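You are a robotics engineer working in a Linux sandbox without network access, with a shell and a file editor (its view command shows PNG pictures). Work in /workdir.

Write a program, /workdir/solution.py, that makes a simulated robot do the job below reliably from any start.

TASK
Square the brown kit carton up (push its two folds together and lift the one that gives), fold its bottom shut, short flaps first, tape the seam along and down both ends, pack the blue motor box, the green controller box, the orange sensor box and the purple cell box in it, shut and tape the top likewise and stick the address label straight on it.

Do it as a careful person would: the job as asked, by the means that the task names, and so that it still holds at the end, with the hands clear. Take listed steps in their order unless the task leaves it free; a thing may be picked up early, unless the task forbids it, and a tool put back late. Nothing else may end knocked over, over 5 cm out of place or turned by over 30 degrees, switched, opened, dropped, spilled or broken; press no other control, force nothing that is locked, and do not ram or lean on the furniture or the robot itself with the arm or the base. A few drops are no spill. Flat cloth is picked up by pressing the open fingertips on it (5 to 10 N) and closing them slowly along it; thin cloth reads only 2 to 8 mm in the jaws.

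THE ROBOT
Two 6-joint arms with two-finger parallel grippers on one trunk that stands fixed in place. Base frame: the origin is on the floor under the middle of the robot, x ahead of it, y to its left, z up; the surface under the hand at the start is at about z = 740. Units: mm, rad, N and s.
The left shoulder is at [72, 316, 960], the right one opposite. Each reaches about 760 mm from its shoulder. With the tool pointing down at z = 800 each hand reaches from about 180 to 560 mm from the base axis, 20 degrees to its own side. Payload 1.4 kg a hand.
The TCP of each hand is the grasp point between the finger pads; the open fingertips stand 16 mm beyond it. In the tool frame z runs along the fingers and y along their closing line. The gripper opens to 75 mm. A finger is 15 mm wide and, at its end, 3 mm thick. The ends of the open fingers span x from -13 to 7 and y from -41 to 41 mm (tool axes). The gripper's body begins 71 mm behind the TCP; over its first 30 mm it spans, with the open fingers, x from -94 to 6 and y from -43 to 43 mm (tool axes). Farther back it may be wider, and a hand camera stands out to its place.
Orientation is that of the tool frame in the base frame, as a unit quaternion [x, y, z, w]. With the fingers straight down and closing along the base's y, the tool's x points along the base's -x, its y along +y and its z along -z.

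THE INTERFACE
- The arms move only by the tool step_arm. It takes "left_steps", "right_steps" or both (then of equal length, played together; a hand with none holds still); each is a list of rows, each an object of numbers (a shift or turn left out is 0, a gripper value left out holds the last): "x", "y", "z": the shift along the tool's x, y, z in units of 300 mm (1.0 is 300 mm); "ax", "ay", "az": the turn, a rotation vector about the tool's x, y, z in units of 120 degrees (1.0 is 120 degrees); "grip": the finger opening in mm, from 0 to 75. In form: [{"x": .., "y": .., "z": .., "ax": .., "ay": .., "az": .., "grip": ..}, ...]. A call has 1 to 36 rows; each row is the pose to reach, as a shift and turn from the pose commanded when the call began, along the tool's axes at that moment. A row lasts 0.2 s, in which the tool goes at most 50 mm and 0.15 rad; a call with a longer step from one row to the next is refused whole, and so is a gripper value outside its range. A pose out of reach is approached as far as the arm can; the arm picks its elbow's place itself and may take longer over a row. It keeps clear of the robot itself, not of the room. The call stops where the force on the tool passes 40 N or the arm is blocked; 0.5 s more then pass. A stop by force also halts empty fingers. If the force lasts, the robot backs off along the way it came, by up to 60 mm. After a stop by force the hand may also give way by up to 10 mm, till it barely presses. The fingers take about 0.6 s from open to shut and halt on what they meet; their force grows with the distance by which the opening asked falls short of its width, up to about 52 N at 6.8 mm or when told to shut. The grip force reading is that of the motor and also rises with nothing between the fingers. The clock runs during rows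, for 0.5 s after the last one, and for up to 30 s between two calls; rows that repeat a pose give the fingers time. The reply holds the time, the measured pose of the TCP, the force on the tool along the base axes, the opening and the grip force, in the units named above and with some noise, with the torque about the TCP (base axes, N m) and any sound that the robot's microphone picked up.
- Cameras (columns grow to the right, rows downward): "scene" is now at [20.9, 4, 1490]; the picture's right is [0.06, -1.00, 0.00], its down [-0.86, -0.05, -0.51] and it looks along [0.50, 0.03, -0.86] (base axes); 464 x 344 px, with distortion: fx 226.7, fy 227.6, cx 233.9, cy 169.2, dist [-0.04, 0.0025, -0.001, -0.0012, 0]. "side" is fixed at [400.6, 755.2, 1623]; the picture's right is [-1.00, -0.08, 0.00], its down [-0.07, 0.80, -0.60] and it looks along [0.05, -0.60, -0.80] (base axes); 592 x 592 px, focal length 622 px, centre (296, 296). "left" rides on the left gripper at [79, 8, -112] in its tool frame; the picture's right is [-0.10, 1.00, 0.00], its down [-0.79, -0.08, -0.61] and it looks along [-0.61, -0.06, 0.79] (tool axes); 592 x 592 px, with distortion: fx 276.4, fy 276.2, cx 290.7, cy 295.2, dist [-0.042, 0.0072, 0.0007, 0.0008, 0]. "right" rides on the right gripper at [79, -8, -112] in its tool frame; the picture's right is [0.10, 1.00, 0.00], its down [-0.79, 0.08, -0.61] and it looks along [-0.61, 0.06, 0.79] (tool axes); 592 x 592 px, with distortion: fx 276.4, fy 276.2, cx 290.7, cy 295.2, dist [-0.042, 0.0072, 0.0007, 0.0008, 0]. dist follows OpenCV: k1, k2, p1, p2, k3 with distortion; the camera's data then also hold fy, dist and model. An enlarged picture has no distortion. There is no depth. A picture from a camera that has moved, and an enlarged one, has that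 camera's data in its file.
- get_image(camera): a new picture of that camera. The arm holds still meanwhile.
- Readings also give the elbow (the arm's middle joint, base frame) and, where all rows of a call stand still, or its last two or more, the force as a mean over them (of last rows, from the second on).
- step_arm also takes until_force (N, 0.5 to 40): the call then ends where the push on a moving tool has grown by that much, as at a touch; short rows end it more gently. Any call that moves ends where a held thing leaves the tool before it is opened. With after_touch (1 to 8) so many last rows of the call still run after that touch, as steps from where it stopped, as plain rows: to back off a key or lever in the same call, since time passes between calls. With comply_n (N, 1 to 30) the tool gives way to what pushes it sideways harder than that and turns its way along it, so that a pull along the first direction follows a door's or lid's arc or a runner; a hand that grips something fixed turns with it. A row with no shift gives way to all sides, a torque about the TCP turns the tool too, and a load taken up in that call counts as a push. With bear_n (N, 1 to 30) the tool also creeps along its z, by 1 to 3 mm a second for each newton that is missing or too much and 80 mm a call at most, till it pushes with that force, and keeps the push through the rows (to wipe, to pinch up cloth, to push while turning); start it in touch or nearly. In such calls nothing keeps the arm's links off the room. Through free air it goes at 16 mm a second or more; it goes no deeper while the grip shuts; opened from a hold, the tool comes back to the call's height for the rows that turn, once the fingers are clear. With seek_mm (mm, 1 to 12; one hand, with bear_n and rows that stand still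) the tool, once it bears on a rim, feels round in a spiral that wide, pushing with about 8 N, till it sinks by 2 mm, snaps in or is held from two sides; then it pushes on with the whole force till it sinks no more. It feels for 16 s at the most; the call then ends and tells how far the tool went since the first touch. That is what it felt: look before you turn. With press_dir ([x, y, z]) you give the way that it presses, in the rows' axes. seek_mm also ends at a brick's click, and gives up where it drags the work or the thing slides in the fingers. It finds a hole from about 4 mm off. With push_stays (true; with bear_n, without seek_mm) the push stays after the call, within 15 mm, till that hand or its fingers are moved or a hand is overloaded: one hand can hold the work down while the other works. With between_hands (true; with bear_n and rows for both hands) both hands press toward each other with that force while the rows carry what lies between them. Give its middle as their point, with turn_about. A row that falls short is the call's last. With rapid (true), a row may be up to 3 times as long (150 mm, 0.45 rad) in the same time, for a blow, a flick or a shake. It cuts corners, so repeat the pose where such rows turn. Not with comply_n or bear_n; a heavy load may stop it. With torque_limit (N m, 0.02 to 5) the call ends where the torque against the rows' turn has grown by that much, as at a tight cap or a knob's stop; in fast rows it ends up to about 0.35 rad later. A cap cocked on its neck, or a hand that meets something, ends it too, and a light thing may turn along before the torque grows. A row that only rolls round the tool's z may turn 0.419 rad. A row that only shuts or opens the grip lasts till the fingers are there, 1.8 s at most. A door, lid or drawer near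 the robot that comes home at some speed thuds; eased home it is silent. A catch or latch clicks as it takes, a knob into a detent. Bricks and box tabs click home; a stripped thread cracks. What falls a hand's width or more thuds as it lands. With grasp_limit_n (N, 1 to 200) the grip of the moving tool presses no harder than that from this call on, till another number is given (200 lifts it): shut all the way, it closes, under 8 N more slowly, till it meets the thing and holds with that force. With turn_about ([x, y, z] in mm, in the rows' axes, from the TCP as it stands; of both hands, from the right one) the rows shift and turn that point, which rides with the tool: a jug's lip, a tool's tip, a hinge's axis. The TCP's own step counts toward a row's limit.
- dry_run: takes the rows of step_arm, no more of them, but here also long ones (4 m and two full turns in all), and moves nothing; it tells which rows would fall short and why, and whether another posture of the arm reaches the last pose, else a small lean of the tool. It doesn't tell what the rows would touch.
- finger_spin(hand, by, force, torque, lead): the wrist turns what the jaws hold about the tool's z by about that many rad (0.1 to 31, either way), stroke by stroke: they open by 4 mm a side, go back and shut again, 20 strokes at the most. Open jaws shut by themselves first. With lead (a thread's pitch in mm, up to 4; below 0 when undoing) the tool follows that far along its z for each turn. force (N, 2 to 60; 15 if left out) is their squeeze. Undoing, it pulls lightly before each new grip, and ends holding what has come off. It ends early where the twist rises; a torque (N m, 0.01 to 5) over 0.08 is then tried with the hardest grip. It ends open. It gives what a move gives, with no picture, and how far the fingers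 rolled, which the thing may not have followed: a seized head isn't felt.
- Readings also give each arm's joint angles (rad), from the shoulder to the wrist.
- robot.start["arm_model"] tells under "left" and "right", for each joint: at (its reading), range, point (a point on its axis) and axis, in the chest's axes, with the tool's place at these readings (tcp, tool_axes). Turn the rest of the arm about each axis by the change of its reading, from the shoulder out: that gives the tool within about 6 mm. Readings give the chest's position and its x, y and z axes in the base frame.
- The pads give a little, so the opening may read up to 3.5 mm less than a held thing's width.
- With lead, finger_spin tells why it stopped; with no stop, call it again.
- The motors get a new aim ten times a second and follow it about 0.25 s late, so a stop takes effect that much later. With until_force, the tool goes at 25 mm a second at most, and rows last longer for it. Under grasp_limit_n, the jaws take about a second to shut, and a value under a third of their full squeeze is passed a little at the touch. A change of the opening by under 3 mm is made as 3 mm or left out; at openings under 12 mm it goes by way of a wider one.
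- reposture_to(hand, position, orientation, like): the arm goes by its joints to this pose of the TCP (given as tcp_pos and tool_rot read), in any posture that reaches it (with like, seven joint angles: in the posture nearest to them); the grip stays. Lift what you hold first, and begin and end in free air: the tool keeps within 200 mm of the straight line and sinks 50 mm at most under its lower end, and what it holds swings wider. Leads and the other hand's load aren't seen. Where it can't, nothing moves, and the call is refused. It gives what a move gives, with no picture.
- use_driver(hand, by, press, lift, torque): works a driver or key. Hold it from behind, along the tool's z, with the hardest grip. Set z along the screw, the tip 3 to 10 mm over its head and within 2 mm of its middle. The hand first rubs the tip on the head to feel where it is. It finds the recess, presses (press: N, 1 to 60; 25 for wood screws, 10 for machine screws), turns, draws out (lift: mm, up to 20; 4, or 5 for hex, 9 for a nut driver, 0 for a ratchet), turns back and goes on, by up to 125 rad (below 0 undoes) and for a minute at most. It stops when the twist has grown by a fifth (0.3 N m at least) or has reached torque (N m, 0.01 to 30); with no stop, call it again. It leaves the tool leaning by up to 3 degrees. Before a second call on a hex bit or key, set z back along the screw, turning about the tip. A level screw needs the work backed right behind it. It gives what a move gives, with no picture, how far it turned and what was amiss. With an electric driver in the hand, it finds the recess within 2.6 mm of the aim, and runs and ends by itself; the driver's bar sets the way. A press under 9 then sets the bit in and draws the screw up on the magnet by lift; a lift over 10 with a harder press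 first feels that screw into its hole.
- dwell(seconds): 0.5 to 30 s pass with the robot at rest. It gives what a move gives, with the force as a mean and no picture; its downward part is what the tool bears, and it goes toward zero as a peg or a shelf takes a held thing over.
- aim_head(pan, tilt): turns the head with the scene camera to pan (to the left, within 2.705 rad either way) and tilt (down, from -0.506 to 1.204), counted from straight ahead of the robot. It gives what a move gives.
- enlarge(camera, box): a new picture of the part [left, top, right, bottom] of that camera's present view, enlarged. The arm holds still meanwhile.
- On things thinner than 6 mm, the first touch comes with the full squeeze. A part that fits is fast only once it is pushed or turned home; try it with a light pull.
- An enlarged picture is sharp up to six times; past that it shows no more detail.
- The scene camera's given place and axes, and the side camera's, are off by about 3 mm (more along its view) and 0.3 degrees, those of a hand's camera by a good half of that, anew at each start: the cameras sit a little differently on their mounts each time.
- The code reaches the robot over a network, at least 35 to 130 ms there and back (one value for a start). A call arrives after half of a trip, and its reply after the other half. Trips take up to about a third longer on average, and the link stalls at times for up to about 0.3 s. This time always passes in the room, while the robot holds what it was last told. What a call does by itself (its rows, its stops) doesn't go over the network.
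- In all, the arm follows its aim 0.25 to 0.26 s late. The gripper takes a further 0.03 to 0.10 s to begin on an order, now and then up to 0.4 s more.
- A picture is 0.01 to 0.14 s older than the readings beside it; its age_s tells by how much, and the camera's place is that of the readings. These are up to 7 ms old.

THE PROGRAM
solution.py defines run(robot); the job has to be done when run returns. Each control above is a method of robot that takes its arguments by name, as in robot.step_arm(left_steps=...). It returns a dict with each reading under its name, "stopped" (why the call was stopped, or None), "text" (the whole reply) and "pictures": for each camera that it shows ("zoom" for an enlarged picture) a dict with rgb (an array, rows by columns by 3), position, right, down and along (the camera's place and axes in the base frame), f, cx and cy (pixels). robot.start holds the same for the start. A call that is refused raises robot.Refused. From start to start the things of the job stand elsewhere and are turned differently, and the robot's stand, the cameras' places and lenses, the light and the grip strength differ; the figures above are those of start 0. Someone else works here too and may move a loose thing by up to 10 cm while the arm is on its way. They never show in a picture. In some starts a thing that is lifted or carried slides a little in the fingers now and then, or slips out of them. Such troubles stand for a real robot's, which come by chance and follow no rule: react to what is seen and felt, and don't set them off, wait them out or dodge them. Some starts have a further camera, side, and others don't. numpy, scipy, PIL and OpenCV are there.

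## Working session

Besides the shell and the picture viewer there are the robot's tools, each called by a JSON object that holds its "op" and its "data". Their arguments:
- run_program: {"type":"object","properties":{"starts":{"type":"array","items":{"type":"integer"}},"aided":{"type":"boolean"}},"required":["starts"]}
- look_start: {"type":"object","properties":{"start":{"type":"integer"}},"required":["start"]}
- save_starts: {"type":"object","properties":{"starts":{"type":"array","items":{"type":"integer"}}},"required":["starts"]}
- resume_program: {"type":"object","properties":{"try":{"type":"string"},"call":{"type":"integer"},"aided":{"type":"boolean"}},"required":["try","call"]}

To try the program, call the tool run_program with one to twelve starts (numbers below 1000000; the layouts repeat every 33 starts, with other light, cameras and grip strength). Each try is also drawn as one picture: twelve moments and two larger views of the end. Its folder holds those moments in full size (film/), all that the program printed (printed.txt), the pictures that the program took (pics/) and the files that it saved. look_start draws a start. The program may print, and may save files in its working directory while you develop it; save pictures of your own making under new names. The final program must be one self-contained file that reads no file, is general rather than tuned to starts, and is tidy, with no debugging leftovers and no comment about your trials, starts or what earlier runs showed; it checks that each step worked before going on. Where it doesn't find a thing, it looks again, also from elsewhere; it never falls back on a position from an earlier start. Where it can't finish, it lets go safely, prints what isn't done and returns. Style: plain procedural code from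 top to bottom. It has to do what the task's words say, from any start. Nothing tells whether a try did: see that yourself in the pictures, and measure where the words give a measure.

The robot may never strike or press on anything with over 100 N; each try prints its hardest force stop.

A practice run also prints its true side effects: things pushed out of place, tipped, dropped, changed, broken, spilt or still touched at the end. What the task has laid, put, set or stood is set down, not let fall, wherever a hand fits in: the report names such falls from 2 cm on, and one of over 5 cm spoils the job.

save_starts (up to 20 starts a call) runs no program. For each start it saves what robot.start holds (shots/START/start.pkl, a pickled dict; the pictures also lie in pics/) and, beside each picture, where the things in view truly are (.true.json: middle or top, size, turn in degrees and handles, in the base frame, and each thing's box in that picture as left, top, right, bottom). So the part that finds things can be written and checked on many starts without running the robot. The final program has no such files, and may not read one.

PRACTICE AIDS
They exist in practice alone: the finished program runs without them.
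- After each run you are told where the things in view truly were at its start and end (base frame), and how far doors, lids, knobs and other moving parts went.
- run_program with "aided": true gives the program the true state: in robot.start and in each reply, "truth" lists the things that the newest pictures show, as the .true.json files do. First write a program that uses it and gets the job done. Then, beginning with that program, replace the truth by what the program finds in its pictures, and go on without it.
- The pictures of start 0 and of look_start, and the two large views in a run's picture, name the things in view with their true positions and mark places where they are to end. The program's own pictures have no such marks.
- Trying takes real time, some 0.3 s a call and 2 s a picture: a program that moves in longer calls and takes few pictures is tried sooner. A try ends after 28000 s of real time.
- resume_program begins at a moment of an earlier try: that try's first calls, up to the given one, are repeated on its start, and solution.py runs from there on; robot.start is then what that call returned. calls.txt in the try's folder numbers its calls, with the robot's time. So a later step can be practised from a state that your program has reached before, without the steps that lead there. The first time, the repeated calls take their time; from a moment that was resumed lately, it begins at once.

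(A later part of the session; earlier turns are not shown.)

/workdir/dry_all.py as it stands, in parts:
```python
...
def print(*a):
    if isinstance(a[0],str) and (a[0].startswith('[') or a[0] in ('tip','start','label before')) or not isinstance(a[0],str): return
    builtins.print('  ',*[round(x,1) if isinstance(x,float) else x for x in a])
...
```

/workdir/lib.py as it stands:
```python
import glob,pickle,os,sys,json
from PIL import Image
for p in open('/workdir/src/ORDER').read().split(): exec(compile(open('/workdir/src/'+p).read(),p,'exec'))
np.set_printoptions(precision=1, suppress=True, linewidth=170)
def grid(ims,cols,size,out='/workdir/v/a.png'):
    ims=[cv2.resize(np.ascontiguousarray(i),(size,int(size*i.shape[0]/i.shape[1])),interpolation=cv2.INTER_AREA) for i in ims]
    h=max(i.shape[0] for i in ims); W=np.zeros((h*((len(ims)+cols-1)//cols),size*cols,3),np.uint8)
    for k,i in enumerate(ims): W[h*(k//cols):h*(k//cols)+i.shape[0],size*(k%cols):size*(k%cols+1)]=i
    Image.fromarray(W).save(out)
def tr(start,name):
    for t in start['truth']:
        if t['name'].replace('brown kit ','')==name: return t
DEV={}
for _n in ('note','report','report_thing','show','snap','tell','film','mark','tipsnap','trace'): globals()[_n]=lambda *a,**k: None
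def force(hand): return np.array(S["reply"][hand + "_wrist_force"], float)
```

```bash
cd /workdir && python3 t7.py '346_ 1|351_ 1' 107 | cut -c1-130; grep -n -i "force\b.*stop\|stop.*force" runs/107_start349/log.txt runs/107_start352/log.txt | head; python3 - <<'E'
import json
for s in (349,352):
    for r in map(json.loads,open(f'/workdir/runs/107_start{s}/rec.jsonl')):
        if r['stop']: print(s,r['n'],r['stop'][:110])
E
python3 t4.py 107
```

```text
107_346_ 1
   379 [-139.5  -49.     3.     0.     0. ] [-145.   -6.  -50.] [-142.   -5.  -47.] [-140.  -10.  -47.] []
   380 [-125.5  -49.     3.     6.     0. ] [-130.   -9.  -49.] [-126.   -5.  -49.] [-126.   -8.  -49.] ['rip']
   381 [-125.5  -13.     3.     6.     0.8] [-128.   -6.  -14.] [-125.   -3.  -14.] [-123.   -5.  -14.] ['rip']
   382 [-99.5  20.   10.    0.8   0. ] [-87.  -3.  18.] [-86.  -2.  20.] [-87.  -6.  20.] []
   383 [-99.5  20.   10.    0.8   0. ] [-96.  -4.  20.] [-94.  -4.  22.] [-95.  -8.  22.] []
   384 [-99.5  12.   10.    0.8  -8. ] [-89.  -0.  10.] [-85.   1.  11.] [-85.  -2.  11.] ['rip']
   385 [-30.   12.   10.    0.8  -8. ] [-35.   0.  11.] [-32.   3.  11.] [-30.   1.  11.] ['rip']
   389 [-30.   12.   10.    0.8  -8. ] [-31.  -1.  11.] None None []
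   390 [82.5 12.  45.   0.8 -7. ] [78.  3. 12.] None None ['rip', 'rip', 'rip']
   391 [100.5  12.   50.    0.8  -7. ] [95.  2. 13.] None None ['rip']
   392 [139.5 -19.   50.    0.   -0.5] [140.  -4. -15.] None None []
   393 [125.5 -19.   50.   -6.    0. ] [114.   4. -15.] [125.   9. -18.] [126.   4. -18.] ['rip']
   394 [125.5 -49.   50.   -6.   -0.8] [114.   8. -50.] [125.  14. -53.] [127.  10. -54.] ['rip', 'snap', 'rip']
   396 [125.5 -49.   41.   -5.    0. ] [112.   3. -48.] [124.   8. -50.] [126.   3. -51.] []
   397 [125.5 -49.   37.   -5.    0. ] [113.   3. -48.] [125.   7. -50.] [129.   2. -51.] ['snap']
   398 [165.5  45.   28.    0.    0. ] [166.  -7.  46.] [180.  -3.  46.] [183.  -5.  46.] []
107_346_ 1
   435 [-139.5  -49.     3.     0.     0. ] [-144.   -6.  -47.] [-142.   -6.  -43.] [-141.   -9.  -43.] []
   436 [-125.5  -49.     3.     6.     0. ] [-128.   -9.  -46.] [-125.   -7.  -45.] [-126.  -10.  -45.] ['rip']
   437 [-125.5  -13.     3.     6.     0.8] [-127.   -7.  -15.] [-125.   -6.  -14.] [-125.  -10.  -14.] ['rip']
   438 [-99.5  20.   10.    0.8   0. ] [-90.  -2.  18.] [-89.  -3.  22.] [-90.  -6.  22.] []
   439 [-99.5  20.   10.    0.8   0. ] [-97.  -3.  18.] [-94.  -6.  22.] [-93.  -9.  22.] []
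   440 [-99.5  12.   10.    0.8  -8. ] [-86.   1.   9.] [-85.   1.  11.] [-84.  -2.  11.] ['rip']
   441 [-30.   12.   10.    0.8  -8. ] [-30.   3.  10.] [-28.   3.  11.] [-28.   1.  11.] ['rip']
   445 [-30.   12.   10.    0.8  -8. ] [-28.   2.   9.] None None []
   446 [82.5 12.  45.   0.8 -7. ] [81.  2. 12.] None None ['rip', 'rip', 'rip']
   447 [100.5  12.   50.    0.8  -7. ] [98.  2. 12.] None None ['rip']
   448 [139.5 -19.   50.    0.   -0.5] [140.  -7. -15.] None None []
   449 [125.5 -19.   50.   -6.    0. ] [114.   5. -14.] [125.   7. -16.] [127.   1. -17.] ['rip']
   450 [125.5 -49.   50.   -6.   -0.8] [115.   7. -46.] [125.  10. -48.] [126.   7. -49.] ['rip']
   452 [125.5 -49.   41.   -5.    0. ] [112.   3. -48.] [124.   5. -49.] [127.   0. -50.] []
   453 [125.5 -49.   37.   -5.    0. ] [114.   4. -47.] [125.   6. -48.] [127.   3. -48.] ['snap']
   454 [165.5  45.   28.    0.    0. ] [167.  -5.  48.] [180.  -4.  48.] [184.  -7.  48.] []
107_351_ 1
   393 [-139.5  -49.     3.     0.     0. ] [-138.   -4.  -49.] [-141.    7.  -53.] [-142.    1.  -53.] []
   394 [-125.5  -49.     3.     6.     0. ] [-123.   -5.  -49.] [-124.    6.  -54.] [-124.    2.  -54.] ['rip']
   395 [-125.5  -13.     3.     6.     0.8] [-124.   -7.  -16.] [-125.    6.  -20.] [-127.    2.  -21.] ['snap', 'rip']
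   396 [-99.5  20.   10.    0.8   0. ] [-88.  -4.  21.] [-91.   7.  19.] [-94.   2.  18.] ['rip']
   397 [-99.5  20.   10.    0.8   0. ] [-93.  -4.  20.] [-95.   7.  18.] [-98.   3.  18.] []
   398 [-99.5  12.   10.    0.8  -8. ] [-94.  -3.  17.] [-95.   9.  12.] [-96.   4.  12.] ['rip']
   399 [-30.   12.   10.    0.8  -8. ] [-48.  -4.  18.] [-50.   7.  12.] [-51.   3.  12.] ['rip']
   400 [-30.   12.   10.    0.8  -8. ] [-42.  -5.  18.] [-44.   6.  12.] [-44.   2.  12.] ['rip']
   401 [-30.   12.   10.    0.8  -8. ] [-37.  -5.  17.] [-39.   6.  12.] [-40.   3.  12.] []
   405 [-30.   12.   10.    0.8  -8. ] [-30.  -2.  12.] None None ['rip']
   406 [82.5 12.  45.   0.8 -7. ] [81.  1. 12.] None None ['rip', 'rip', 'rip']
   407 [100.5  12.   50.    0.8  -7. ] [97.  2. 12.] None None ['rip']
   408 [139.5 -19.   50.    0.   -0.5] [146.  -8. -19.] None None []
   409 [139.5 -19.   50.    0.   -0.5] [144.  -6. -20.] None None []
   410 [125.5 -19.   50.   -6.    0. ] [123.  -2. -16.] [128.  -1. -17.] [127.  -4. -16.] ['rip']
   411 [125.5 -49.   50.   -6.   -0.8] [123.   1. -49.] [128.   1. -51.] [128.  -1. -51.] ['rip']
   413 [125.5 -49.   41.   -5.    0. ] [123.   1. -48.] [128.   1. -49.] [128.  -3. -49.] []
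   414 [125.5 -49.   37.   -5.    0. ] [124.   0. -48.] [129.   1. -48.] [129.  -3. -48.] ['snap']
   415 [165.5  45.   28.    0.    0. ] [168.  -6.  44.] [172.  -3.  46.] [171.  -6.  46.] []
107_351_ 1
   454 [-139.5  -49.     3.     0.     0. ] [-144.   -5.  -50.] [-147.    3.  -47.] [-148.   -6.  -47.] []
   455 [-125.5  -49.     3.     6.     0. ] [-122.   -4.  -51.] [-125.    5.  -49.] [-127.   -3.  -50.] ['rip']
   456 [-125.5  -13.     3.     6.     0.8] [-122.   -4.  -18.] [-124.    6.  -16.] [-125.   -4.  -16.] ['rip']
   457 [-99.5  20.   10.    0.8   0. ] [-87.  -3.  18.] [-90.   5.  22.] [-93.  -5.  22.] []
   458 [-99.5  20.   10.    0.8   0. ] [-96.  -4.  20.] [-99.   5.  24.] [-102.   -4.   24.] []
   459 [-99.5  12.   10.    0.8  -8. ] [-89.   1.  11.] [-90.   9.  12.] [-91.   1.  12.] ['rip']
   460 [-30.   12.   10.    0.8  -8. ] [-42.  -0.  11.] [-44.   8.  12.] [-45.   1.  12.] ['rip']
   461 [-30.   12.   10.    0.8  -8. ] [-37.  -1.  11.] [-39.   7.  12.] [-39.  -1.  13.] []
   465 [-30.   12.   10.    0.8  -8. ] [-29.  -3.  11.] None None []
   466 [82.5 12.  45.   0.8 -7. ] [87. -4. 10.] None None ['rip', 'rip', 'rip']
   467 [100.5  12.   50.    0.8  -7. ] [101.  -0.  11.] None None ['rip']
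   468 [139.5 -19.   50.    0.   -0.5] [142.  -7. -15.] None None []
   469 [125.5 -19.   50.   -6.    0. ] [122.  -2. -16.] [128.   0. -16.] [127.  -7. -15.] ['rip']
   470 [125.5 -49.   50.   -6.   -0.8] [123.   0. -49.] [128.   1. -50.] [127.  -6. -49.] ['rip']
   472 [125.5 -49.   41.   -5.    0. ] [123.  -3. -47.] [128.  -2. -47.] [127. -10. -46.] []
   473 [125.5 -49.   37.   -5.    0. ] [124.  -4. -45.] [129.  -2. -45.] [128. -10. -45.] ['snap']
   474 [165.5  45.   28.    0.    0. ] [166.  -4.  46.] [171.   2.  49.] [172.  -5.  49.] []
runs/107_start349/log.txt:1:#1 step_arm {'left_steps': 14, 'right_steps': 14, 'rapid': True} real 9.1 stopped=None | t: 3.6 | left_tcp_pos: [193.1, 502.0, 986.3] | left_tool_rot: [0.001, 1.0, 0.007, 0.003] | left_wrist_force: [1.9, 0.8, 0.5] | left_torque: [0.03, -0.03, 0.01] | left_width: 74.9 | left_finger_force: 0.1 | left_joint angles: [-0.848, -0.028, 0.0, 1.827, 1.328, 1.576, -0.848] | right_tcp_pos: [192.0, -502.0, 988.7] | right_tool_rot: [-0.001, 1.0, -0.008, 0.003] | right_wrist_force: [-0.6, 0.9, -1.3] | right_torque: [-0.05, 0.03, -0.06] | right_width: 74.9 | right_finger_force: 0.0 | right_joint angles: [-0.85, -0.031, 0.0, 1.82, 1.337, 1.578, -0.852] | left joints allow a turn about the tool's z of: [1.222, -3.142] | right joints allow a turn about the tool's z of: [3.142, -1.222]
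runs/107_start349/log.txt:2:#2 aim_head {'pan': 0.0, 'tilt': 1.04} real 11.8 stopped=None | t: 4.7 | left_tcp_pos: [193.0, 502.0, 986.3] | left_tool_rot: [0.001, 1.0, 0.007, 0.003] | left_wrist_force: [0.7, 0.7, 1.0] | left_torque: [0.03, 0.01, -0.02] | left_width: 74.9 | left_finger_force: 0.1 | left_joint angles: [-0.848, -0.028, 0.0, 1.827, 1.328, 1.576, -0.848] | right_tcp_pos: [191.6, -501.8, 988.6] | right_tool_rot: [-0.001, 1.0, -0.008, 0.002] | right_wrist_force: [0.4, -0.3, -0.4] | right_torque: [-0.05, 0.0, -0.02] | right_width: 74.9 | right_finger_force: 0.0 | right_joint angles: [-0.85, -0.031, 0.0, 1.822, 1.337, 1.578, -0.853]
runs/107_start349/log.txt:5:#5 step_arm {'left_steps': 10, 'right_steps': 10, 'rapid': True} real 24.2 stopped=None | t: 8.3 | left_tcp_pos: [475.3, 255.4, 900.4] | left_tool_rot: [0.698, 0.654, 0.108, 0.272] | left_wrist_force: [4.4, 0.1, 0.6] | left_torque: [0.03, 0.06, 0.02] | left_width: 74.9 | left_finger_force: 0.0 | left_joint angles: [0.145, 0.162, 0.0, 2.105, 0.302, 1.408, -1.442] | right_tcp_pos: [464.2, -282.6, 898.2] | right_tool_rot: [0.736, -0.602, 0.103, -0.292] | right_wrist_force: [2.3, -0.5, -0.1] | right_torque: [0.0, 0.02, -0.07] | right_width: 74.9 | right_finger_force: 0.0 | right_joint angles: [0.026, 0.103, 0.0, 2.197, 0.278, 1.274, -1.656] | left joints allow a turn about the tool's z of: [0.524, -3.665] | right joints allow a turn about the tool's z of: [3.84, -0.349]
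runs/107_start349/log.txt:6:#6 step_arm {'left_steps': 5, 'right_steps': 5, 'rapid': True} real 27.8 stopped=None | t: 9.9 | left_tcp_pos: [471.4, 112.6, 897.4] | left_tool_rot: [0.816, 0.441, 0.116, 0.354] | left_wrist_force: [0.0, -0.2, 0.0] | left_mean force: [0.25, -0.1, 1.51] | left_torque: [0.03, 0.02, 0.05] | left_width: 74.9 | left_finger_force: 0.0 | left_joint angles: [0.443, 0.211, 0.0, 2.19, 0.0, 1.354, -1.623] | right_tcp_pos: [471.8, -194.9, 895.8] | right_tool_rot: [0.818, -0.442, 0.121, -0.347] | right_wrist_force: [-0.2, 0.1, 1.1] | right_mean force: [0.33, 0.53, 0.69] | right_torque: [0.0, 0.02, -0.04] | right_width: 74.9 | right_finger_force: 0.0 | right_joint angles: [0.209, 0.131, 0.0, 2.281, 0.051, 1.218, -1.815] | left joints allow a turn about the tool's z of: [0.349, -3.84] | right joints allow a turn about the tool's z of: [4.014, -0.175]
runs/107_start349/log.txt:9:#9 step_arm {'right_steps': 17, 'rapid': True} real 43.8 stopped=None | t: 14.4 | left_tcp_pos: [471.3, 112.6, 897.1] | left_tool_rot: [0.816, 0.441, 0.116, 0.354] | left_wrist_force: [0.3, 0.1, 0.7] | left_mean force: [0.1, -0.11, 0.61] | left_torque: [0.03, 0.0, 0.0] | left_width: 74.9 | left_finger_force: 0.0 | left_joint angles: [0.443, 0.211, 0.0, 2.192, 0.0, 1.354, -1.623] | right_tcp_pos: [455.7, -93.2, 935.1] | right_tool_rot: [-0.343, 0.936, 0.006, 0.079] | right_wrist_force: [-2.2, -1.7, -1.8] | right_mean force: [-2.37, -1.65, -1.06] | right_torque: [0.02, -0.05, 0.0] | right_width: 74.9 | right_finger_force: 0.1 | right_joint angles: [0.506, 0.75, 0.0, 0.956, 1.276, 1.583, -0.197] | right joints allow a turn about the tool's z of: [2.269, -1.92]
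runs/107_start349/log.txt:10:#10 step_arm {'left_steps': 16, 'rapid': True} real 54.2 stopped=None | t: 18.2 | left_tcp_pos: [440.0, 77.6, 943.4] | left_tool_rot: [0.335, 0.932, -0.12, 0.069] | left_wrist_force: [-5.2, 3.5, -2.5] | left_mean force: [-4.95, 3.18, -2.47] | left_torque: [-0.02, -0.09, -0.13] | left_width: 74.9 | left_finger_force: 0.1 | left_joint angles: [0.468, 0.702, 0.0, 1.016, 1.255, 1.351, -0.204] | right_tcp_pos: [458.9, -96.8, 935.4] | right_tool_rot: [-0.333, 0.939, 0.001, 0.083] | right_wrist_force: [-0.9, -2.4, -1.3] | right_mean force: [-1.62, -2.82, -0.51] | right_torque: [0.22, 0.08, -0.14] | right_width: 74.9 | right_finger_force: 0.0 | right_joint angles: [0.499, 0.752, 0.0, 0.955, 1.271, 1.595, -0.185] | left joints allow a turn about the tool's z of: [1.92, -2.269]
runs/107_start349/log.txt:13:#13 step_arm {'right_steps': 10, 'rapid': True} real 66.5 stopped=None | t: 21.2 | left_tcp_pos: [447.4, 73.2, 947.9] | left_tool_rot: [0.331, 0.931, -0.122, 0.087] | left_wrist_force: [-1.5, 1.1, -0.5] | left_mean force: [-1.02, 0.79, -0.26] | left_torque: [0.07, 0.02, -0.01] | left_width: 74.9 | left_finger_force: 0.0 | left_joint angles: [0.468, 0.702, 0.0, 0.997, 1.234, 1.351, -0.194] | right_tcp_pos: [396.6, -175.4, 949.1] | right_tool_rot: [0.019, 0.956, 0.281, 0.074] | right_wrist_force: [1.0, -0.5, -0.3] | right_mean force: [2.55, 0.34, 0.47] | right_torque: [-0.01, -0.02, 0.01] | right_width: 74.9 | right_finger_force: 0.2 | right_joint angles: [0.091, 0.274, 0.0, 1.735, 0.895, 1.023, 0.197] | right joints allow a turn about the tool's z of: [1.92, -2.269]
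runs/107_start349/log.txt:14:#14 step_arm {'left_steps': 11, 'rapid': True} real 74.2 stopped=None | t: 24.1 | left_tcp_pos: [393.9, 145.3, 905.3] | left_tool_rot: [0.101, 0.92, -0.355, 0.128] | left_wrist_force: [0.5, -0.2, 0.7] | left_mean force: [0.93, -0.66, -0.42] | left_torque: [0.02, -0.03, 0.03] | left_width: 74.9 | left_finger_force: 0.1 | left_joint angles: [0.131, 0.298, 0.0, 1.941, 0.565, 0.86, 0.038] | right_tcp_pos: [396.5, -175.3, 949.1] | right_tool_rot: [0.019, 0.956, 0.281, 0.074] | right_wrist_force: [1.8, 0.1, 0.2] | right_mean force: [1.48, -0.04, 0.33] | right_torque: [-0.04, 0.01, 0.01] | right_width: 74.9 | right_finger_force: 0.0 | right_joint angles: [0.091, 0.272, 0.0, 1.735, 0.895, 1.023, 0.197] | left joints allow a turn about the tool's z of: [2.094, -2.094]
runs/107_start349/log.txt:17:#17 step_arm {'left_steps': 13, 'right_steps': 13, 'rapid': True} real 88.6 stopped=None | t: 27.7 | left_tcp_pos: [491.7, 154.6, 925.1] | left_tool_rot: [-0.452, 0.704, -0.463, -0.292] | left_wrist_force: [-2.2, -0.9, 0.6] | left_mean force: [-2.23, -0.99, 0.63] | left_torque: [0.03, -0.04, 0.02] | left_width: 74.9 | left_finger_force: 0.1 | left_joint angles: [-0.051, 0.887, 0.0, 1.323, 1.031, 0.415, 1.025] | right_tcp_pos: [481.1, -237.6, 921.2] | right_tool_rot: [0.616, 0.553, 0.452, -0.332] | right_wrist_force: [0.5, -0.3, 0.4] | right_mean force: [-1.18, 0.62, 0.14] | right_torque: [0.0, 0.01, 0.02] | right_width: 74.9 | right_finger_force: 0.0 | right_joint angles: [-0.264, 0.763, 0.0, 1.616, 0.906, 0.382, 1.318] | left joints allow a turn about the tool's z of: [3.142, -1.047] | right joints allow a turn about the tool's z of: [0.698, -3.491]
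runs/107_start349/log.txt:20:#20 step_arm {'left_steps': 13, 'right_steps': 13, 'rapid': True} real 100.7 stopped=None | t: 31.2 | left_tcp_pos: [430.5, 160.2, 923.9] | left_tool_rot: [-0.559, 0.596, -0.516, -0.255] | left_wrist_force: [0.9, 1.1, -1.0] | left_mean force: [1.97, 0.52, -0.94] | left_torque: [0.03, 0.0, -0.03] | left_width: 74.9 | left_finger_force: 0.0 | left_joint angles: [-0.082, 0.456, 0.0, 2.224, -0.073, 0.401, 1.785] | right_tcp_pos: [439.4, -130.2, 911.8] | right_tool_rot: [0.629, 0.64, 0.427, -0.108] | right_wrist_force: [1.3, -1.1, -0.3] | right_mean force: [1.41, -0.62, -0.11] | right_torque: [0.02, -0.01, 0.01] | right_width: 74.9 | right_finger_force: 0.0 | right_joint angles: [0.077, 0.278, 0.0, 2.274, -0.044, 0.864, 1.873] | left joints allow a turn about the tool's z of: [4.014, -0.175] | right joints allow a turn about the tool's z of: [0.175, -4.014]
349 280 stopped in row 4 (left hand): the force on the tool passed its limit at 40 N (the readings are from after the 
352 77 stopped in row 8 (right hand): the force on the tool passed its limit at 40 N (the readings are from after the
352 493 stopped in row 1 (right hand): the held thing left the tool; the commanded pose is now the measured one
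22
```

View /workdir/v/a.png

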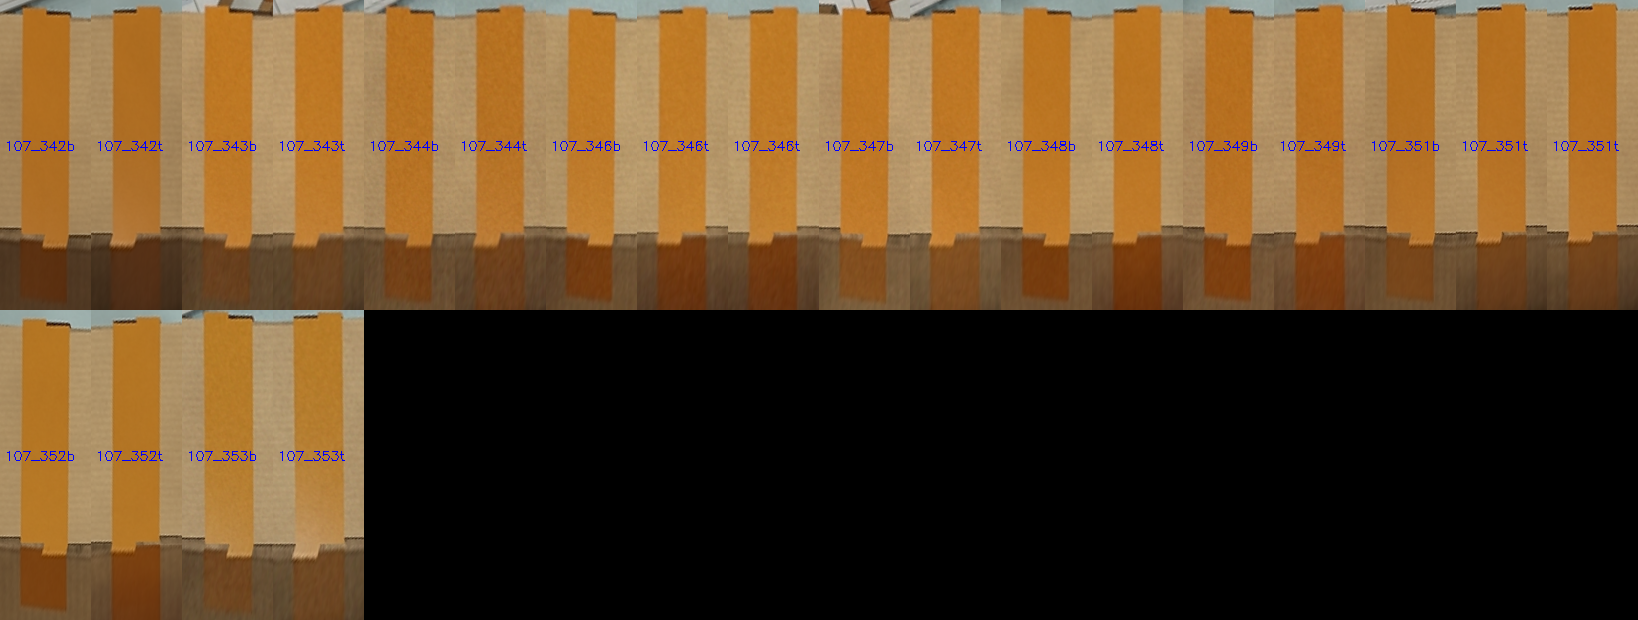

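```bash
cd /workdir && cat t4.py | head -40; echo; grep -n "" runs/107_start349/out.txt | awk -F'[][]' '($2>=268 && $2<=300) || /^[0-9]+:(pick|high|box|slide|bring)/' | cut -c1-200 | head -40; echo ----; awk '/^\[6[0-9]\]|^\[7[0-9]\]|^\[8[0-9]\]|^\[9[0-9]\]/' runs/107_start352/out.txt | cut -c1-200; echo ---; tail -32 runs/107_start352/out.txt | cut -c1-200
```

```text
"""t4.py RUN...: finds the picture after each taping among a try's own pictures, and fits the carton to it."""
from lib import *
def load(f):
    p=json.load(open(f.replace('.png','.json'))); p['rgb']=np.float32(np.array(Image.open(f).convert('RGB')))
    for k in ('position','right','down','along'): p[k]=np.array(p[k],float)
    p['C']=camera_pose(p); p['hidden']=np.zeros(p['rgb'].shape[:2],bool); return p
def taped(d):
    fs=sorted(glob.glob(d+'/pics/*.png'),key=lambda f:int(os.path.basename(f).split('_')[0]))
    S['gain']={'scene':np.ones(3)}; balance('scene',[load([f for f in fs if f.endswith('scene.png')][1])])
    S['edge']=200; S['things']={'board':[],'easel':[]}
    run=0; k=0; out=[]
    for f in fs:
        if f.endswith('right.png'): run+=1; continue
        if not f.endswith('zoom.png'): continue
        p=load(f)
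        if abs(p['position'][0]-20)>60: continue
        if run>=6 and int(os.path.basename(f).split('_')[0])>120:
            p['rgb']=np.float32(p['rgb']*S['gain']['scene'])
            left=any(g.endswith('left.png') and 100<int(os.path.basename(g).split('_')[0])<int(os.path.basename(f).split('_')[0]) for g in fs)
            st='upright' if left else 'bottom up'
            fl={**folded(WALLS,-1,90),**(folded(WALLS,1,90) if left else {})}
            x,share=match_carton(p,st,fl,vec(430,0,-22,88),False)
            if share<0.7: x,share=match_carton(p,st,fl,vec(430,0,-22,88),True)
            p={k:v for k,v in p.items() if k not in('brown','light')}; p['rgb']=np.clip(p['rgb'],0,255).astype(np.uint8)
            out.append((d[5:8]+'_'+d[-3:]+('t' if left else 'b'),p,st,x,f))
        run=0
    return out
def unwrap(pic,stance,x):
    o,u,w=mouth(stance,x)
    s=np.arange(-HALF[0]-8,HALF[0]+75,1.0); c=np.arange(-45,46,1.0)
    P=o+2*Z-np.minimum(s,HALF[0])[:,None,None]*u-np.maximum(s-HALF[0],0)[:,None,None]*Z-c[None,:,None]*w
    return sample(pic['rgb'],project(pic,pic['C'],P))
def show(out,f='v/a.png',cols=18):
    ims=[]
    for n,pic,st,x,_ in out:
        im=unwrap(pic,st,x).copy(); cv2.putText(im,n,(4,150),0,0.45,(0,0,255),1); ims.append(im)
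    grid(ims,cols,91,f)
if __name__=='__main__':
    allout=[]
    for r in sys.argv[1:]:

16:slide till [528.  -42.7 -90.1   1.5] [ 445.   -75.  -100.     1.5] 16.818063194590852
70:bring [451.5   0.4 -87.3  88.1] [430.    0.  -22.   88.1] 25.0
71:slide [451.5   0.4 -87.3  88.1] [430.    0.  -22.   88.1] left [-1, -1, 40] 25.0
146:bring [ 467.4   26.3 -182.9   89.5] [ 440.     0.  -105.    89.5] 14.366406531011311
147:slide [ 467.4   26.3 -182.9   89.5] [ 440.     0.  -105.    89.5] right [1, 1, 40] 25.0
152:pick blue 180 0 0 0 10.160568419997617
159:high 1.809047916721056
165:pick green 180 0 0 0 6.0
172:high 2.805956011932153
177:[271] SEEN upright [ 439.7   -2.4 -105.5   87.8] share 0.96 
178:pick orange 180 -16 0 0 7.70791170646919
179:[273] SEEN orange [ 551.8  269.  -159. ] ([543.0, 269.0, 760.0], 111.0, 0)
180:[276] at l tip [571.1 276.5 756.6] off [-0.5 -1.3  2.2] roff [-0.2  0.   0.3] F [-0.1 -0.2 -1. ] w 74.9 m 0.10 
181:[277] gripped l tip [572.5 277.5 757.9] off [ 0.8 -0.3  3.5] roff [-0.  -0.1  0. ] F [-4.4  0.3  0.2] w 44.1 m 0.10 
182:[279] lifted carton ([517.0, -18.0, 792.0], -105.0, 90) bbf=90.4 bw=92.6 fbf=90.4 lbf=90.1 ltf=1.2 lw=87.4
183:[283] entering l tip [438.3 -20.4 853.4] off [-0.5  5.5 17.1] roff [-0.2 -1.  -0. ] F [-0.2  1.5  1.4] w 44.1 m 0.16 
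184:high 10.95558784541538
185:[287] in l tip [411.6 -26.7 757.9] off [-1.   4.3 16.8] roff [-0.3 -0.9 -0.1] F [-0.4 -0.7 -0.3] w 44.1 m 0.12 
186:[288] in carton ([517.0, -18.0, 792.0], -105.0, 90) bbf=90.4 bw=92.6 fbf=90.4 lbf=90.1 lw=87.4 rbf=90.7 rw=87.4
189:[295] SEEN upright [ 433.4   -1.  -106.    87.5] share 0.96 
190:pick purple 180 0 0 0 6.0
191:[297] SEEN purple [ 498.   357.6 -148.5] ([500.0, 359.0, 759.0], 122.0, 0)
192:[300] at l tip [482.3 348.1 753.2] off [-1.   1.7  1.4] roff [-0.  -0.   0.2] F [-1.9 -0.7  0.4] w 74.9 m 0.56 
197:high 4.075807494116248
218:bring [ 430.6    0.7 -105.5   87.2] [430.    0.  -22.   87.2] 11.381157378154015
219:slide [ 430.6    0.7 -105.5   87.2] [430.    0.  -22.   87.2] left [-1, -1, 40] 25.0
276:slide till [431.5  -9.6 -24.   88.2] [420.   20.   32.   88.2] 18.778333151042602
----
[65] SEEN lying [447.8 -32.8 -88.    2.5] share 0.81 
[67] stayed [-0.1  0.1 -0.1  0. ] 0.82 was [ 0.  0. -0. -0.] 0.81
[70] touch l tip [443.3 158.8 744. ] off [ 26.2 -39.2  66.7] roff [-13.3  -2.5   2.2] F [-2.4 -0.4 20.8] w 0.0 m 0.82 
[70] touch r tip [ 452.7 -207.8  749.2] off [ 1.5 -9.1 -1.9] roff [-1.3 -0.5 -0.3] F [-1.  -2.7  0.7] w 0.0 m 0.65 
[71] arc[(4.5, 32)] -1.2 r tip [ 447.5 -197.7  754.9] off [  32.3 -111.2  -64. ] roff [-23.6  -8.5  -2.9] F [  2.  -28.2   0.2] w 0.0 m 0.45 
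[72] arc[(25, 17)] -7.8 r tip [ 447.6 -185.1  806.1] off [ 12.9 -55.7 -20.3] roff [-9.9 -2.8 -2. ] F [ -2.  -12.9   2.2] w 0.0 m 0.65 
[73] arc[(45, 10)] -26.6 r tip [ 447.1 -154.1  850.1] off [  4.8 -24.9  -4.4] roff [-4.2 -0.6 -1.3] F [ 0.4 -6.1  3.3] w 0.0 m 0.61 
[74] arc[(92, 5)] -103.9 r tip [444.3 -44.8 896.3] off [ 1.1 -4.   7.9] roff [ 0.4 -0.2 -0.5] F [-2.9 -2.5  1.4] w 0.0 m 0.48 
[77] over r tip [430.3  32.7 856.3] off [0. 0. 0.] roff [0. 0. 0.] F [0.5 0.5 0.8] w 0.0 m 0.42 stopped in row 8 (right hand): the force on the tool passed its limit 
[78] over carton ([444.0, 40.0, 742.0], -88.0, 0) bw=45.8 ltf=1.3 lw=134.2
[86] SEEN lying [455.   52.5 -85.1  89.5] share 0.96 
[89] stayed [-0.3 -0.1 -0.  -0. ] 0.95 was [ 0.  -0.1 -0.   0. ] 0.96
[91] lifted l tip [424.1 140.4 870.5] off [ 31.7  36.4 -13.3] roff [ 3.   0.9 11.4] F [ 0.3 11.4 -3.4] w 40.0 m 0.23 
[91] lifted r tip [420.8 -84.4 872.4] off [ 28.  -34.2 -18.6] roff [ -2.7   2.6 -10.8] F [  0.4 -11.7  -3.5] w 40.0 m 0.16 
[92] li carton ([452.0, 29.0, 767.0], -91.0, 1) bw=90.2 ltf=1.3 lw=89.8
[93] turned l tip [445.1 111.4 921.8] off [  7.8  32.7 -16.4] roff [5.9 0.  2.9] F [-5.2  6.6  0.8] w 40.0 m 0.05 
[93] turned r tip [ 442.8 -110.9  915.4] off [  6.2 -31.2 -23. ] roff [-7.3  0.6 -2.4] F [-4.6 -7.3 -0.6] w 40.0 m 0.05 
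[94] tu carton ([349.0, 5.0, 871.0], -90.0, 80) bw=90.7 ltf=1.3 lw=89.3 rw=89.3
[95] down l tip [474.9 110.4 895. ] off [ 4.3 23.5 -2. ] roff [3.  0.8 2.3] F [-2.9  5.3  2.4] w 40.0 m 0.09 
[95] down r tip [ 476.5 -111.8  891.4] off [  6.5 -24.2  -5.9] roff [-4.2 -0.6 -2.2] F [-3.7 -5.1  0.5] w 40.0 m 0.09 
[96] do carton ([373.0, 2.0, 866.0], -89.0, 90) bw=91.8 ltf=1.3 lw=88.2 rw=88.2
[99] SEEN bottom up [452.2   1.6 -88.5  88.3] share 0.77 
---
lags {'left': array([ 0.6, -1.6,  0. ]), 'right': array([12. ,  5.2,  0. ])}
lags {'left': array([ 1.5, -0.4,  0. ]), 'right': array([1.2, 0.6, 0. ])}
lags {'left': array([ 1.5, -0.4,  0. ]), 'right': array([1.2, 0.6, 0. ])}
[463] SEEN upright [479.1  49.2  25.2  87. ] share 1.00 
tips upright [479.1  49.2  25.2  87. ] [420.  20.  32.  87.] {'left': (np.float64(25.0), (0, 0, -40)), 'right': (np.float64(25.0), (0, 0, -40))}
[465] stayed [-0.   0.3  0.1  0. ] 0.99 was [ 0.   0.2  0.2 -0. ] 1.00
[467] slid l tip [375.4  88.5 817. ] off [-16.5  23.7 -27. ] roff [4.9 6.  2.9] F [ 2.4  5.  -0.7] w 0.0 m 0.65 
[467] slid r tip [446.6 -51.3 810.2] off [ 20.  -24.  -11.7] roff [-5.1 -2.9 -3.3] F [ 4.5 -3.8 -1. ] w 0.0 m 0.64 
[468] slid carton ([442.0, 120.0, 792.0], 25.0, 90) bbf=90.0 btf=90.3 bw=92.6 fbf=90.0 ftf=89.7 lbf=89.7 ltf=98.3 lw=87.4
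lags {'left': array([ 1. , -1.3,  0. ]), 'right': array([12. ,  5.3,  0. ])}
lags {'left': array([2.2, 0.2, 0. ]), 'right': array([1.3, 0.6, 0. ])}
lags {'left': array([2.2, 0.2, 0. ]), 'right': array([1.3, 0.6, 0. ])}
[474] SEEN upright [478.5  49.6  25.3  86.7] share 1.00 
tips upright [478.5  49.6  25.3  86.7] [420.   20.   32.   86.7] {'left': (np.float64(25.0), (0, 0, -40)), 'right': (np.float64(25.0), (0, 0, -40))}
[476] stayed [-0.4  0.3  0.2 -0. ] 0.99 was [ 0.   0.2  0.1 -0. ] 1.00
[478] slid l tip [375.5  88.3 816.6] off [-16.4  23.5 -27.5] roff [4.9 6.3 2.8] F [-2.   5.9  1. ] w 0.0 m 0.65 
[478] slid r tip [447.1 -51.7 810.9] off [ 20.5 -24.3 -11. ] roff [-5.  -2.9 -3.3] F [ 6.7 -3.6 -1.7] w 0.0 m 0.64 
[479] slid carton ([441.0, 120.0, 792.0], 25.0, 90) bbf=90.0 btf=90.3 bw=92.6 fbf=90.0 ftf=89.7 lbf=89.7 ltf=98.3 lw=87.4
lags {'left': array([ 1.6, -1.4,  0. ]), 'right': array([12. ,  5.5,  0. ])}
lags {'left': array([ 2.1, -0.8,  0. ]), 'right': array([2.4, 0.2, 0. ])}
lags {'left': array([ 2.1, -0.8,  0. ]), 'right': array([2.4, 0.2, 0. ])}
[485] SEEN upright [478.4  49.8  25.6  86.4] share 0.99 
== mark faced call 485 t 760.4
label before [ 0.7 -0.2  0.8]
[493] pinched r tip [ 546.8 -423.6  826.5] off [0. 0. 0.] roff [0. 0. 0.] F [-1.5 -0.9  1.5] w 0.3 m 0.58 stopped in row 1 (right hand): the held thing left the tool; the comma
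[499] stayed [ 0.3 -0.1 -0.1 -0. ] 0.96 was [ 0.2 -0.2 -0.  -0. ] 0.99
[503] laid r tip [458.2   4.  857.2] off [3.9 2.2 8.7] roff [ 0.6 -1.2  0. ] F [ 0.3 -1.1  3.7] w 0.3 m 0.45 
[509] laid carton ([442.0, 120.0, 792.0], 25.0, 90) bbf=90.0 btf=90.3 bw=92.6 fbf=90.0 ftf=89.7 ltf=98.3 lw=87.4 rtf=89.9 rw=87.4
[519] SEEN upright [478.1  50.2  25.6  86.1] share 0.94 
[520] label seen [ 0.  -2.5 -0.7] 0.9170479746392816
== mark step8 call 520 t 829.2
The carton is packed, taped and labelled.
```

```bash
cd /workdir && tail -52 runs/107_start352/out.txt | head -21 | cut -c1-200; sed -n '/^def tips_for/,$p' src/turn.py | head -5; grep -n "^def " src/turn.py src/square.py src/pack.py; python3 - <<'E'
from lib import *
rows={r['n']:r for r in map(json.loads,open('runs/107_start349/rec.jsonl'))}
for n in range(276,290):
    if n in rows:
        r=rows[n]; T=np.array(r['left']['T']); tr={t['name']:t for t in r['truth']}
        print(n,r['t'],r['stop'] and r['stop'][:150],T[:3,3],T[:3,2].round(2),r['left']['F'],[(k[:6],tr[k]['centre'],tr[k]['yaw'],tr[k]['tilt']) for k in ('orange sensor box','purple cell box','brown kit carton') if k in tr])
E
grep "^#280" runs/107_start349/log.txt | cut -c1-900
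```

```text
[434] slid r tip [446.3 -52.4 810.1] off [ 19.8 -25.2 -11.8] roff [-5.  -2.9 -3.3] F [ 6.3 -3.9 -0.7] w 0.0 m 0.64 
[435] slid carton ([443.0, 119.0, 792.0], 24.0, 90) bbf=90.0 btf=90.3 bw=92.6 fbf=90.0 ftf=89.7 lbf=89.7 ltf=98.4 lw=87.4
lags {'left': array([ 0.6, -1.8,  0. ]), 'right': array([12. ,  5.7,  0. ])}
lags {'left': array([ 1. , -0.8,  0. ]), 'right': array([1. , 0.6, 0. ])}
lags {'left': array([ 1. , -0.8,  0. ]), 'right': array([1. , 0.6, 0. ])}
[441] SEEN upright [479.5  48.8  24.7  87.6] share 0.99 
tips upright [479.5  48.8  24.7  87.6] [420.   20.   32.   87.6] {'left': (np.float64(25.0), (0, 0, -40)), 'right': (np.float64(25.0), (0, 0, -40))}
[443] stayed [0.6 0.4 0.2 0. ] 0.91 was [ 0.1  0.3  0.3 -0. ] 1.00
[445] slid l tip [375.4  88.1 818.6] off [-16.4  23.3 -25.4] roff [4.6 6.3 2.6] F [ 2.3  5.2 -1.5] w 0.0 m 0.65 
[445] slid r tip [447.1 -52.1 809.5] off [ 20.6 -24.8 -12.3] roff [-5.  -3.  -3.4] F [ 7.1 -4.1 -0.4] w 0.0 m 0.64 
[446] slid carton ([443.0, 119.0, 792.0], 25.0, 90) bbf=90.0 btf=90.3 bw=92.6 fbf=90.0 ftf=89.7 lbf=89.7 ltf=98.4 lw=87.4
lags {'left': array([ 1.1, -1.2,  0. ]), 'right': array([12. ,  5.8,  0. ])}
lags {'left': array([ 0.1, -0.4,  0. ]), 'right': array([1.8, 0.9, 0. ])}
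lags {'left': array([ 0.1, -0.4,  0. ]), 'right': array([1.8, 0.9, 0. ])}
[452] SEEN upright [479.6  48.9  25.   87.3] share 1.00 
tips upright [479.6  48.9  25.   87.3] [420.   20.   32.   87.3] {'left': (np.float64(25.0), (0, 0, -40)), 'right': (np.float64(25.0), (0, 0, -40))}
[454] stayed [-0.2  0.3  0.2  0. ] 1.00 was [-0.   0.2  0.2 -0. ] 1.00
[456] slid l tip [375.7  88.2 818.2] off [-16.1  23.3 -25.8] roff [4.7 5.9 2.8] F [ 1.5  4.3 -1.4] w 0.0 m 0.65 
[456] slid r tip [447.6 -51.5 809.8] off [ 21.  -24.2 -12.1] roff [-5.2 -3.2 -3.4] F [ 6.1 -5.3 -1.5] w 0.0 m 0.64 
[457] slid carton ([442.0, 120.0, 792.0], 25.0, 90) bbf=90.0 btf=90.3 bw=92.6 fbf=90.0 ftf=89.7 lbf=89.7 ltf=98.4 lw=87.4
lags {'left': array([ 0.6, -1.6,  0. ]), 'right': array([12. ,  5.2,  0. ])}
src/turn.py:8:def squeeze_pose(point, inward, dip):
src/turn.py:16:def bearing(p):
src/turn.py:25:def plan_turn(stance, x, goal, facing, spot):
src/turn.py:63:def turning(both):
src/turn.py:72:def best_turn(stance, x):
src/turn.py:87:def quarter_turn():
src/turn.py:110:def tip_over(stance):
src/turn.py:119:def long_flaps_stand():
src/turn.py:123:def slide(goal):
src/turn.py:158:def bring_carton(ease, xs, yaws):
src/square.py:9:def leaning(u, inward, ahead=0.0):
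src/square.py:14:def from_side(hand, u, lean, ahead):
src/square.py:20:def foot_of(x):
src/square.py:26:def tip_on_carton(hand, stance, x, ahead, lean, across):
src/square.py:38:def slide_with_tips(goal):
src/square.py:78:def slide_till(ease, places, least=8):
src/square.py:102:def swinging(x):
src/square.py:107:def fold_poses(x, height=8.0):
src/square.py:121:def squaring_ease(x):
src/square.py:131:def swing_walls(height):
src/square.py:194:def square_up():
src/pack.py:12:def box_hold(name, turn=0.0, lean=0.0, roll=0.0):
src/pack.py:18:def best_hold(name):
src/pack.py:28:def leant(T, lean):
src/pack.py:33:def way_in(name, x, aside=0.0):
src/pack.py:51:def packing_ease(x):
src/pack.py:55:def draw_near(name):
src/pack.py:73:def pick_box(name):
src/pack.py:99:def lower_box(way):
src/pack.py:113:def pack_box(name):
src/pack.py:134:def pack():
276 434.3 None [567.6 275.2 772.5] [ 0.1  0.  -1. ] [-0.1, -0.2, -1.0] [('orange', [543.0, 269.0, 760.0], 111.0, 0), ('purple', [500.0, 359.0, 759.0], 122.0, 0), ('brown ', [517.0, -18.0, 792.0], -105.0, 90)]
277 437.1 None [568.9 276.2 773.8] [ 0.1  0.  -1. ] [-4.4, 0.3, 0.2] [('orange', [544.0, 269.0, 761.0], 111.0, 2), ('purple', [500.0, 359.0, 759.0], 122.0, 0), ('brown ', [517.0, -18.0, 792.0], -105.0, 90)]
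278 438.3 None [570.2 274.7 837.9] [ 0.1  0.  -1. ] [-7.8, 0.1, -0.6] [('orange', [528.0, 270.0, 810.0], 111.0, 1), ('purple', [500.0, 359.0, 759.0], 122.0, 0), ('brown ', [517.0, -18.0, 792.0], -105.0, 90)]
280 440.3 stopped in row 4 (left hand): the force on the tool passed its limit at 40 N (the readings are from after the stop); the commanded pose is now the mea [600.2 256.3 920.7] [ 0.3 -0.  -0.9] [7.4, 0.3, 0.9] [('orange', [575.0, 248.0, 896.0], 112.0, 16), ('purple', [500.0, 359.0, 759.0], 122.0, 0), ('brown ', [517.0, -18.0, 792.0], -105.0, 90)]
281 445.0 None [436.4 -15.8 885.9] [ 0.  -0.2 -1. ] [-0.8, -0.4, 0.5] [('orange', [433.0, -36.0, 879.0], 165.0, 15), ('purple', [500.0, 359.0, 759.0], 122.0, 0), ('brown ', [517.0, -18.0, 792.0], -105.0, 90)]
282 445.8 None [436.1 -17.  877.2] [ 0.  -0.2 -1. ] [0.9, 0.2, -0.1] [('orange', [433.0, -36.0, 869.0], 165.0, 14), ('purple', [500.0, 359.0, 759.0], 122.0, 0), ('brown ', [517.0, -18.0, 792.0], -105.0, 90)]
283 446.6 None [437.4 -19.4 869.6] [ 0.  -0.2 -1. ] [-0.2, 1.5, 1.4] [('orange', [434.0, -39.0, 862.0], 165.0, 15), ('purple', [500.0, 359.0, 759.0], 122.0, 0), ('brown ', [517.0, -18.0, 792.0], -105.0, 90)]
284 448.2 None [410.4 -22.  826.6] [-0.  -0.2 -1. ] [2.1, -1.0, -1.6] [('orange', [407.0, -41.0, 819.0], 165.0, 14), ('purple', [500.0, 359.0, 759.0], 122.0, 0), ('brown ', [517.0, -18.0, 792.0], -105.0, 90)]
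285 449.1 None [410.9 -24.8 824.8] [ 0.  -0.2 -1. ] [-0.5, 1.5, 0.4] [('orange', [408.0, -44.0, 817.0], 165.0, 15), ('purple', [500.0, 359.0, 759.0], 122.0, 0), ('brown ', [517.0, -18.0, 792.0], -105.0, 90)]
286 450.4 None [411.4 -25.9 783.7] [ 0.  -0.2 -1. ] [1.5, -1.3, 0.0] [('orange', [408.0, -45.0, 776.0], 165.0, 15), ('purple', [500.0, 359.0, 759.0], 122.0, 0), ('brown ', [517.0, -18.0, 792.0], -105.0, 90)]
287 451.2 None [410.7 -25.8 774.1] [ 0.  -0.2 -1. ] [-0.4, -0.7, -0.3] [('orange', [408.0, -44.0, 766.0], 165.0, 15), ('purple', [500.0, 359.0, 759.0], 122.0, 0), ('brown ', [517.0, -18.0, 792.0], -105.0, 90)]
289 452.4 None [409.9 -25.8 771.5] [-0.  -0.2 -1. ] [-1.6, 1.1, 0.7] [('orange', [405.0, -46.0, 760.0], 166.0, 0), ('purple', [500.0, 359.0, 759.0], 122.0, 0), ('brown ', [513.0, -18.0, 792.0], -105.0, 90)]
#280 step_arm {'left_steps': 16, 'rapid': True} real 1827.7 stopped=stopped in row 4 (left hand): the force on the tool passed its limit at 40 N (the readings are from after the stop); the commanded pose is now the measured one | t: 440.3 | left_tcp_pos: [603.8, 257.0, 927.3] | left_tool_rot: [-0.203, 0.959, -0.063, 0.19] | left_wrist_force: [7.4, 0.3, 0.9] | left_torque: [-0.11, 0.07, 0.02] | left_width: 44.1 | left_finger_force: 14.5 | left_joint angles: [0.033, 1.009, 0.0, 0.55, 1.182, 1.541, 0.457] | right_tcp_pos: [195.4, -503.4, 982.0] | right_tool_rot: [-0.014, 1.0, -0.002, 0.006] | right_wrist_force: [-0.8, -0.1, -0.5] | right_torque: [0.05, -0.01, -0.01] | right_width: 39.9 | right_finger_force: 0.0 | right_joint angles: [-0.85, -0.016, 0.0, 1.831, 1.316, 1.562, -0.88] | left joints allow a turn about the tool's z of: [2.618, -1.571] | stops so far: 1, the hardest at 40 N | stop
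```

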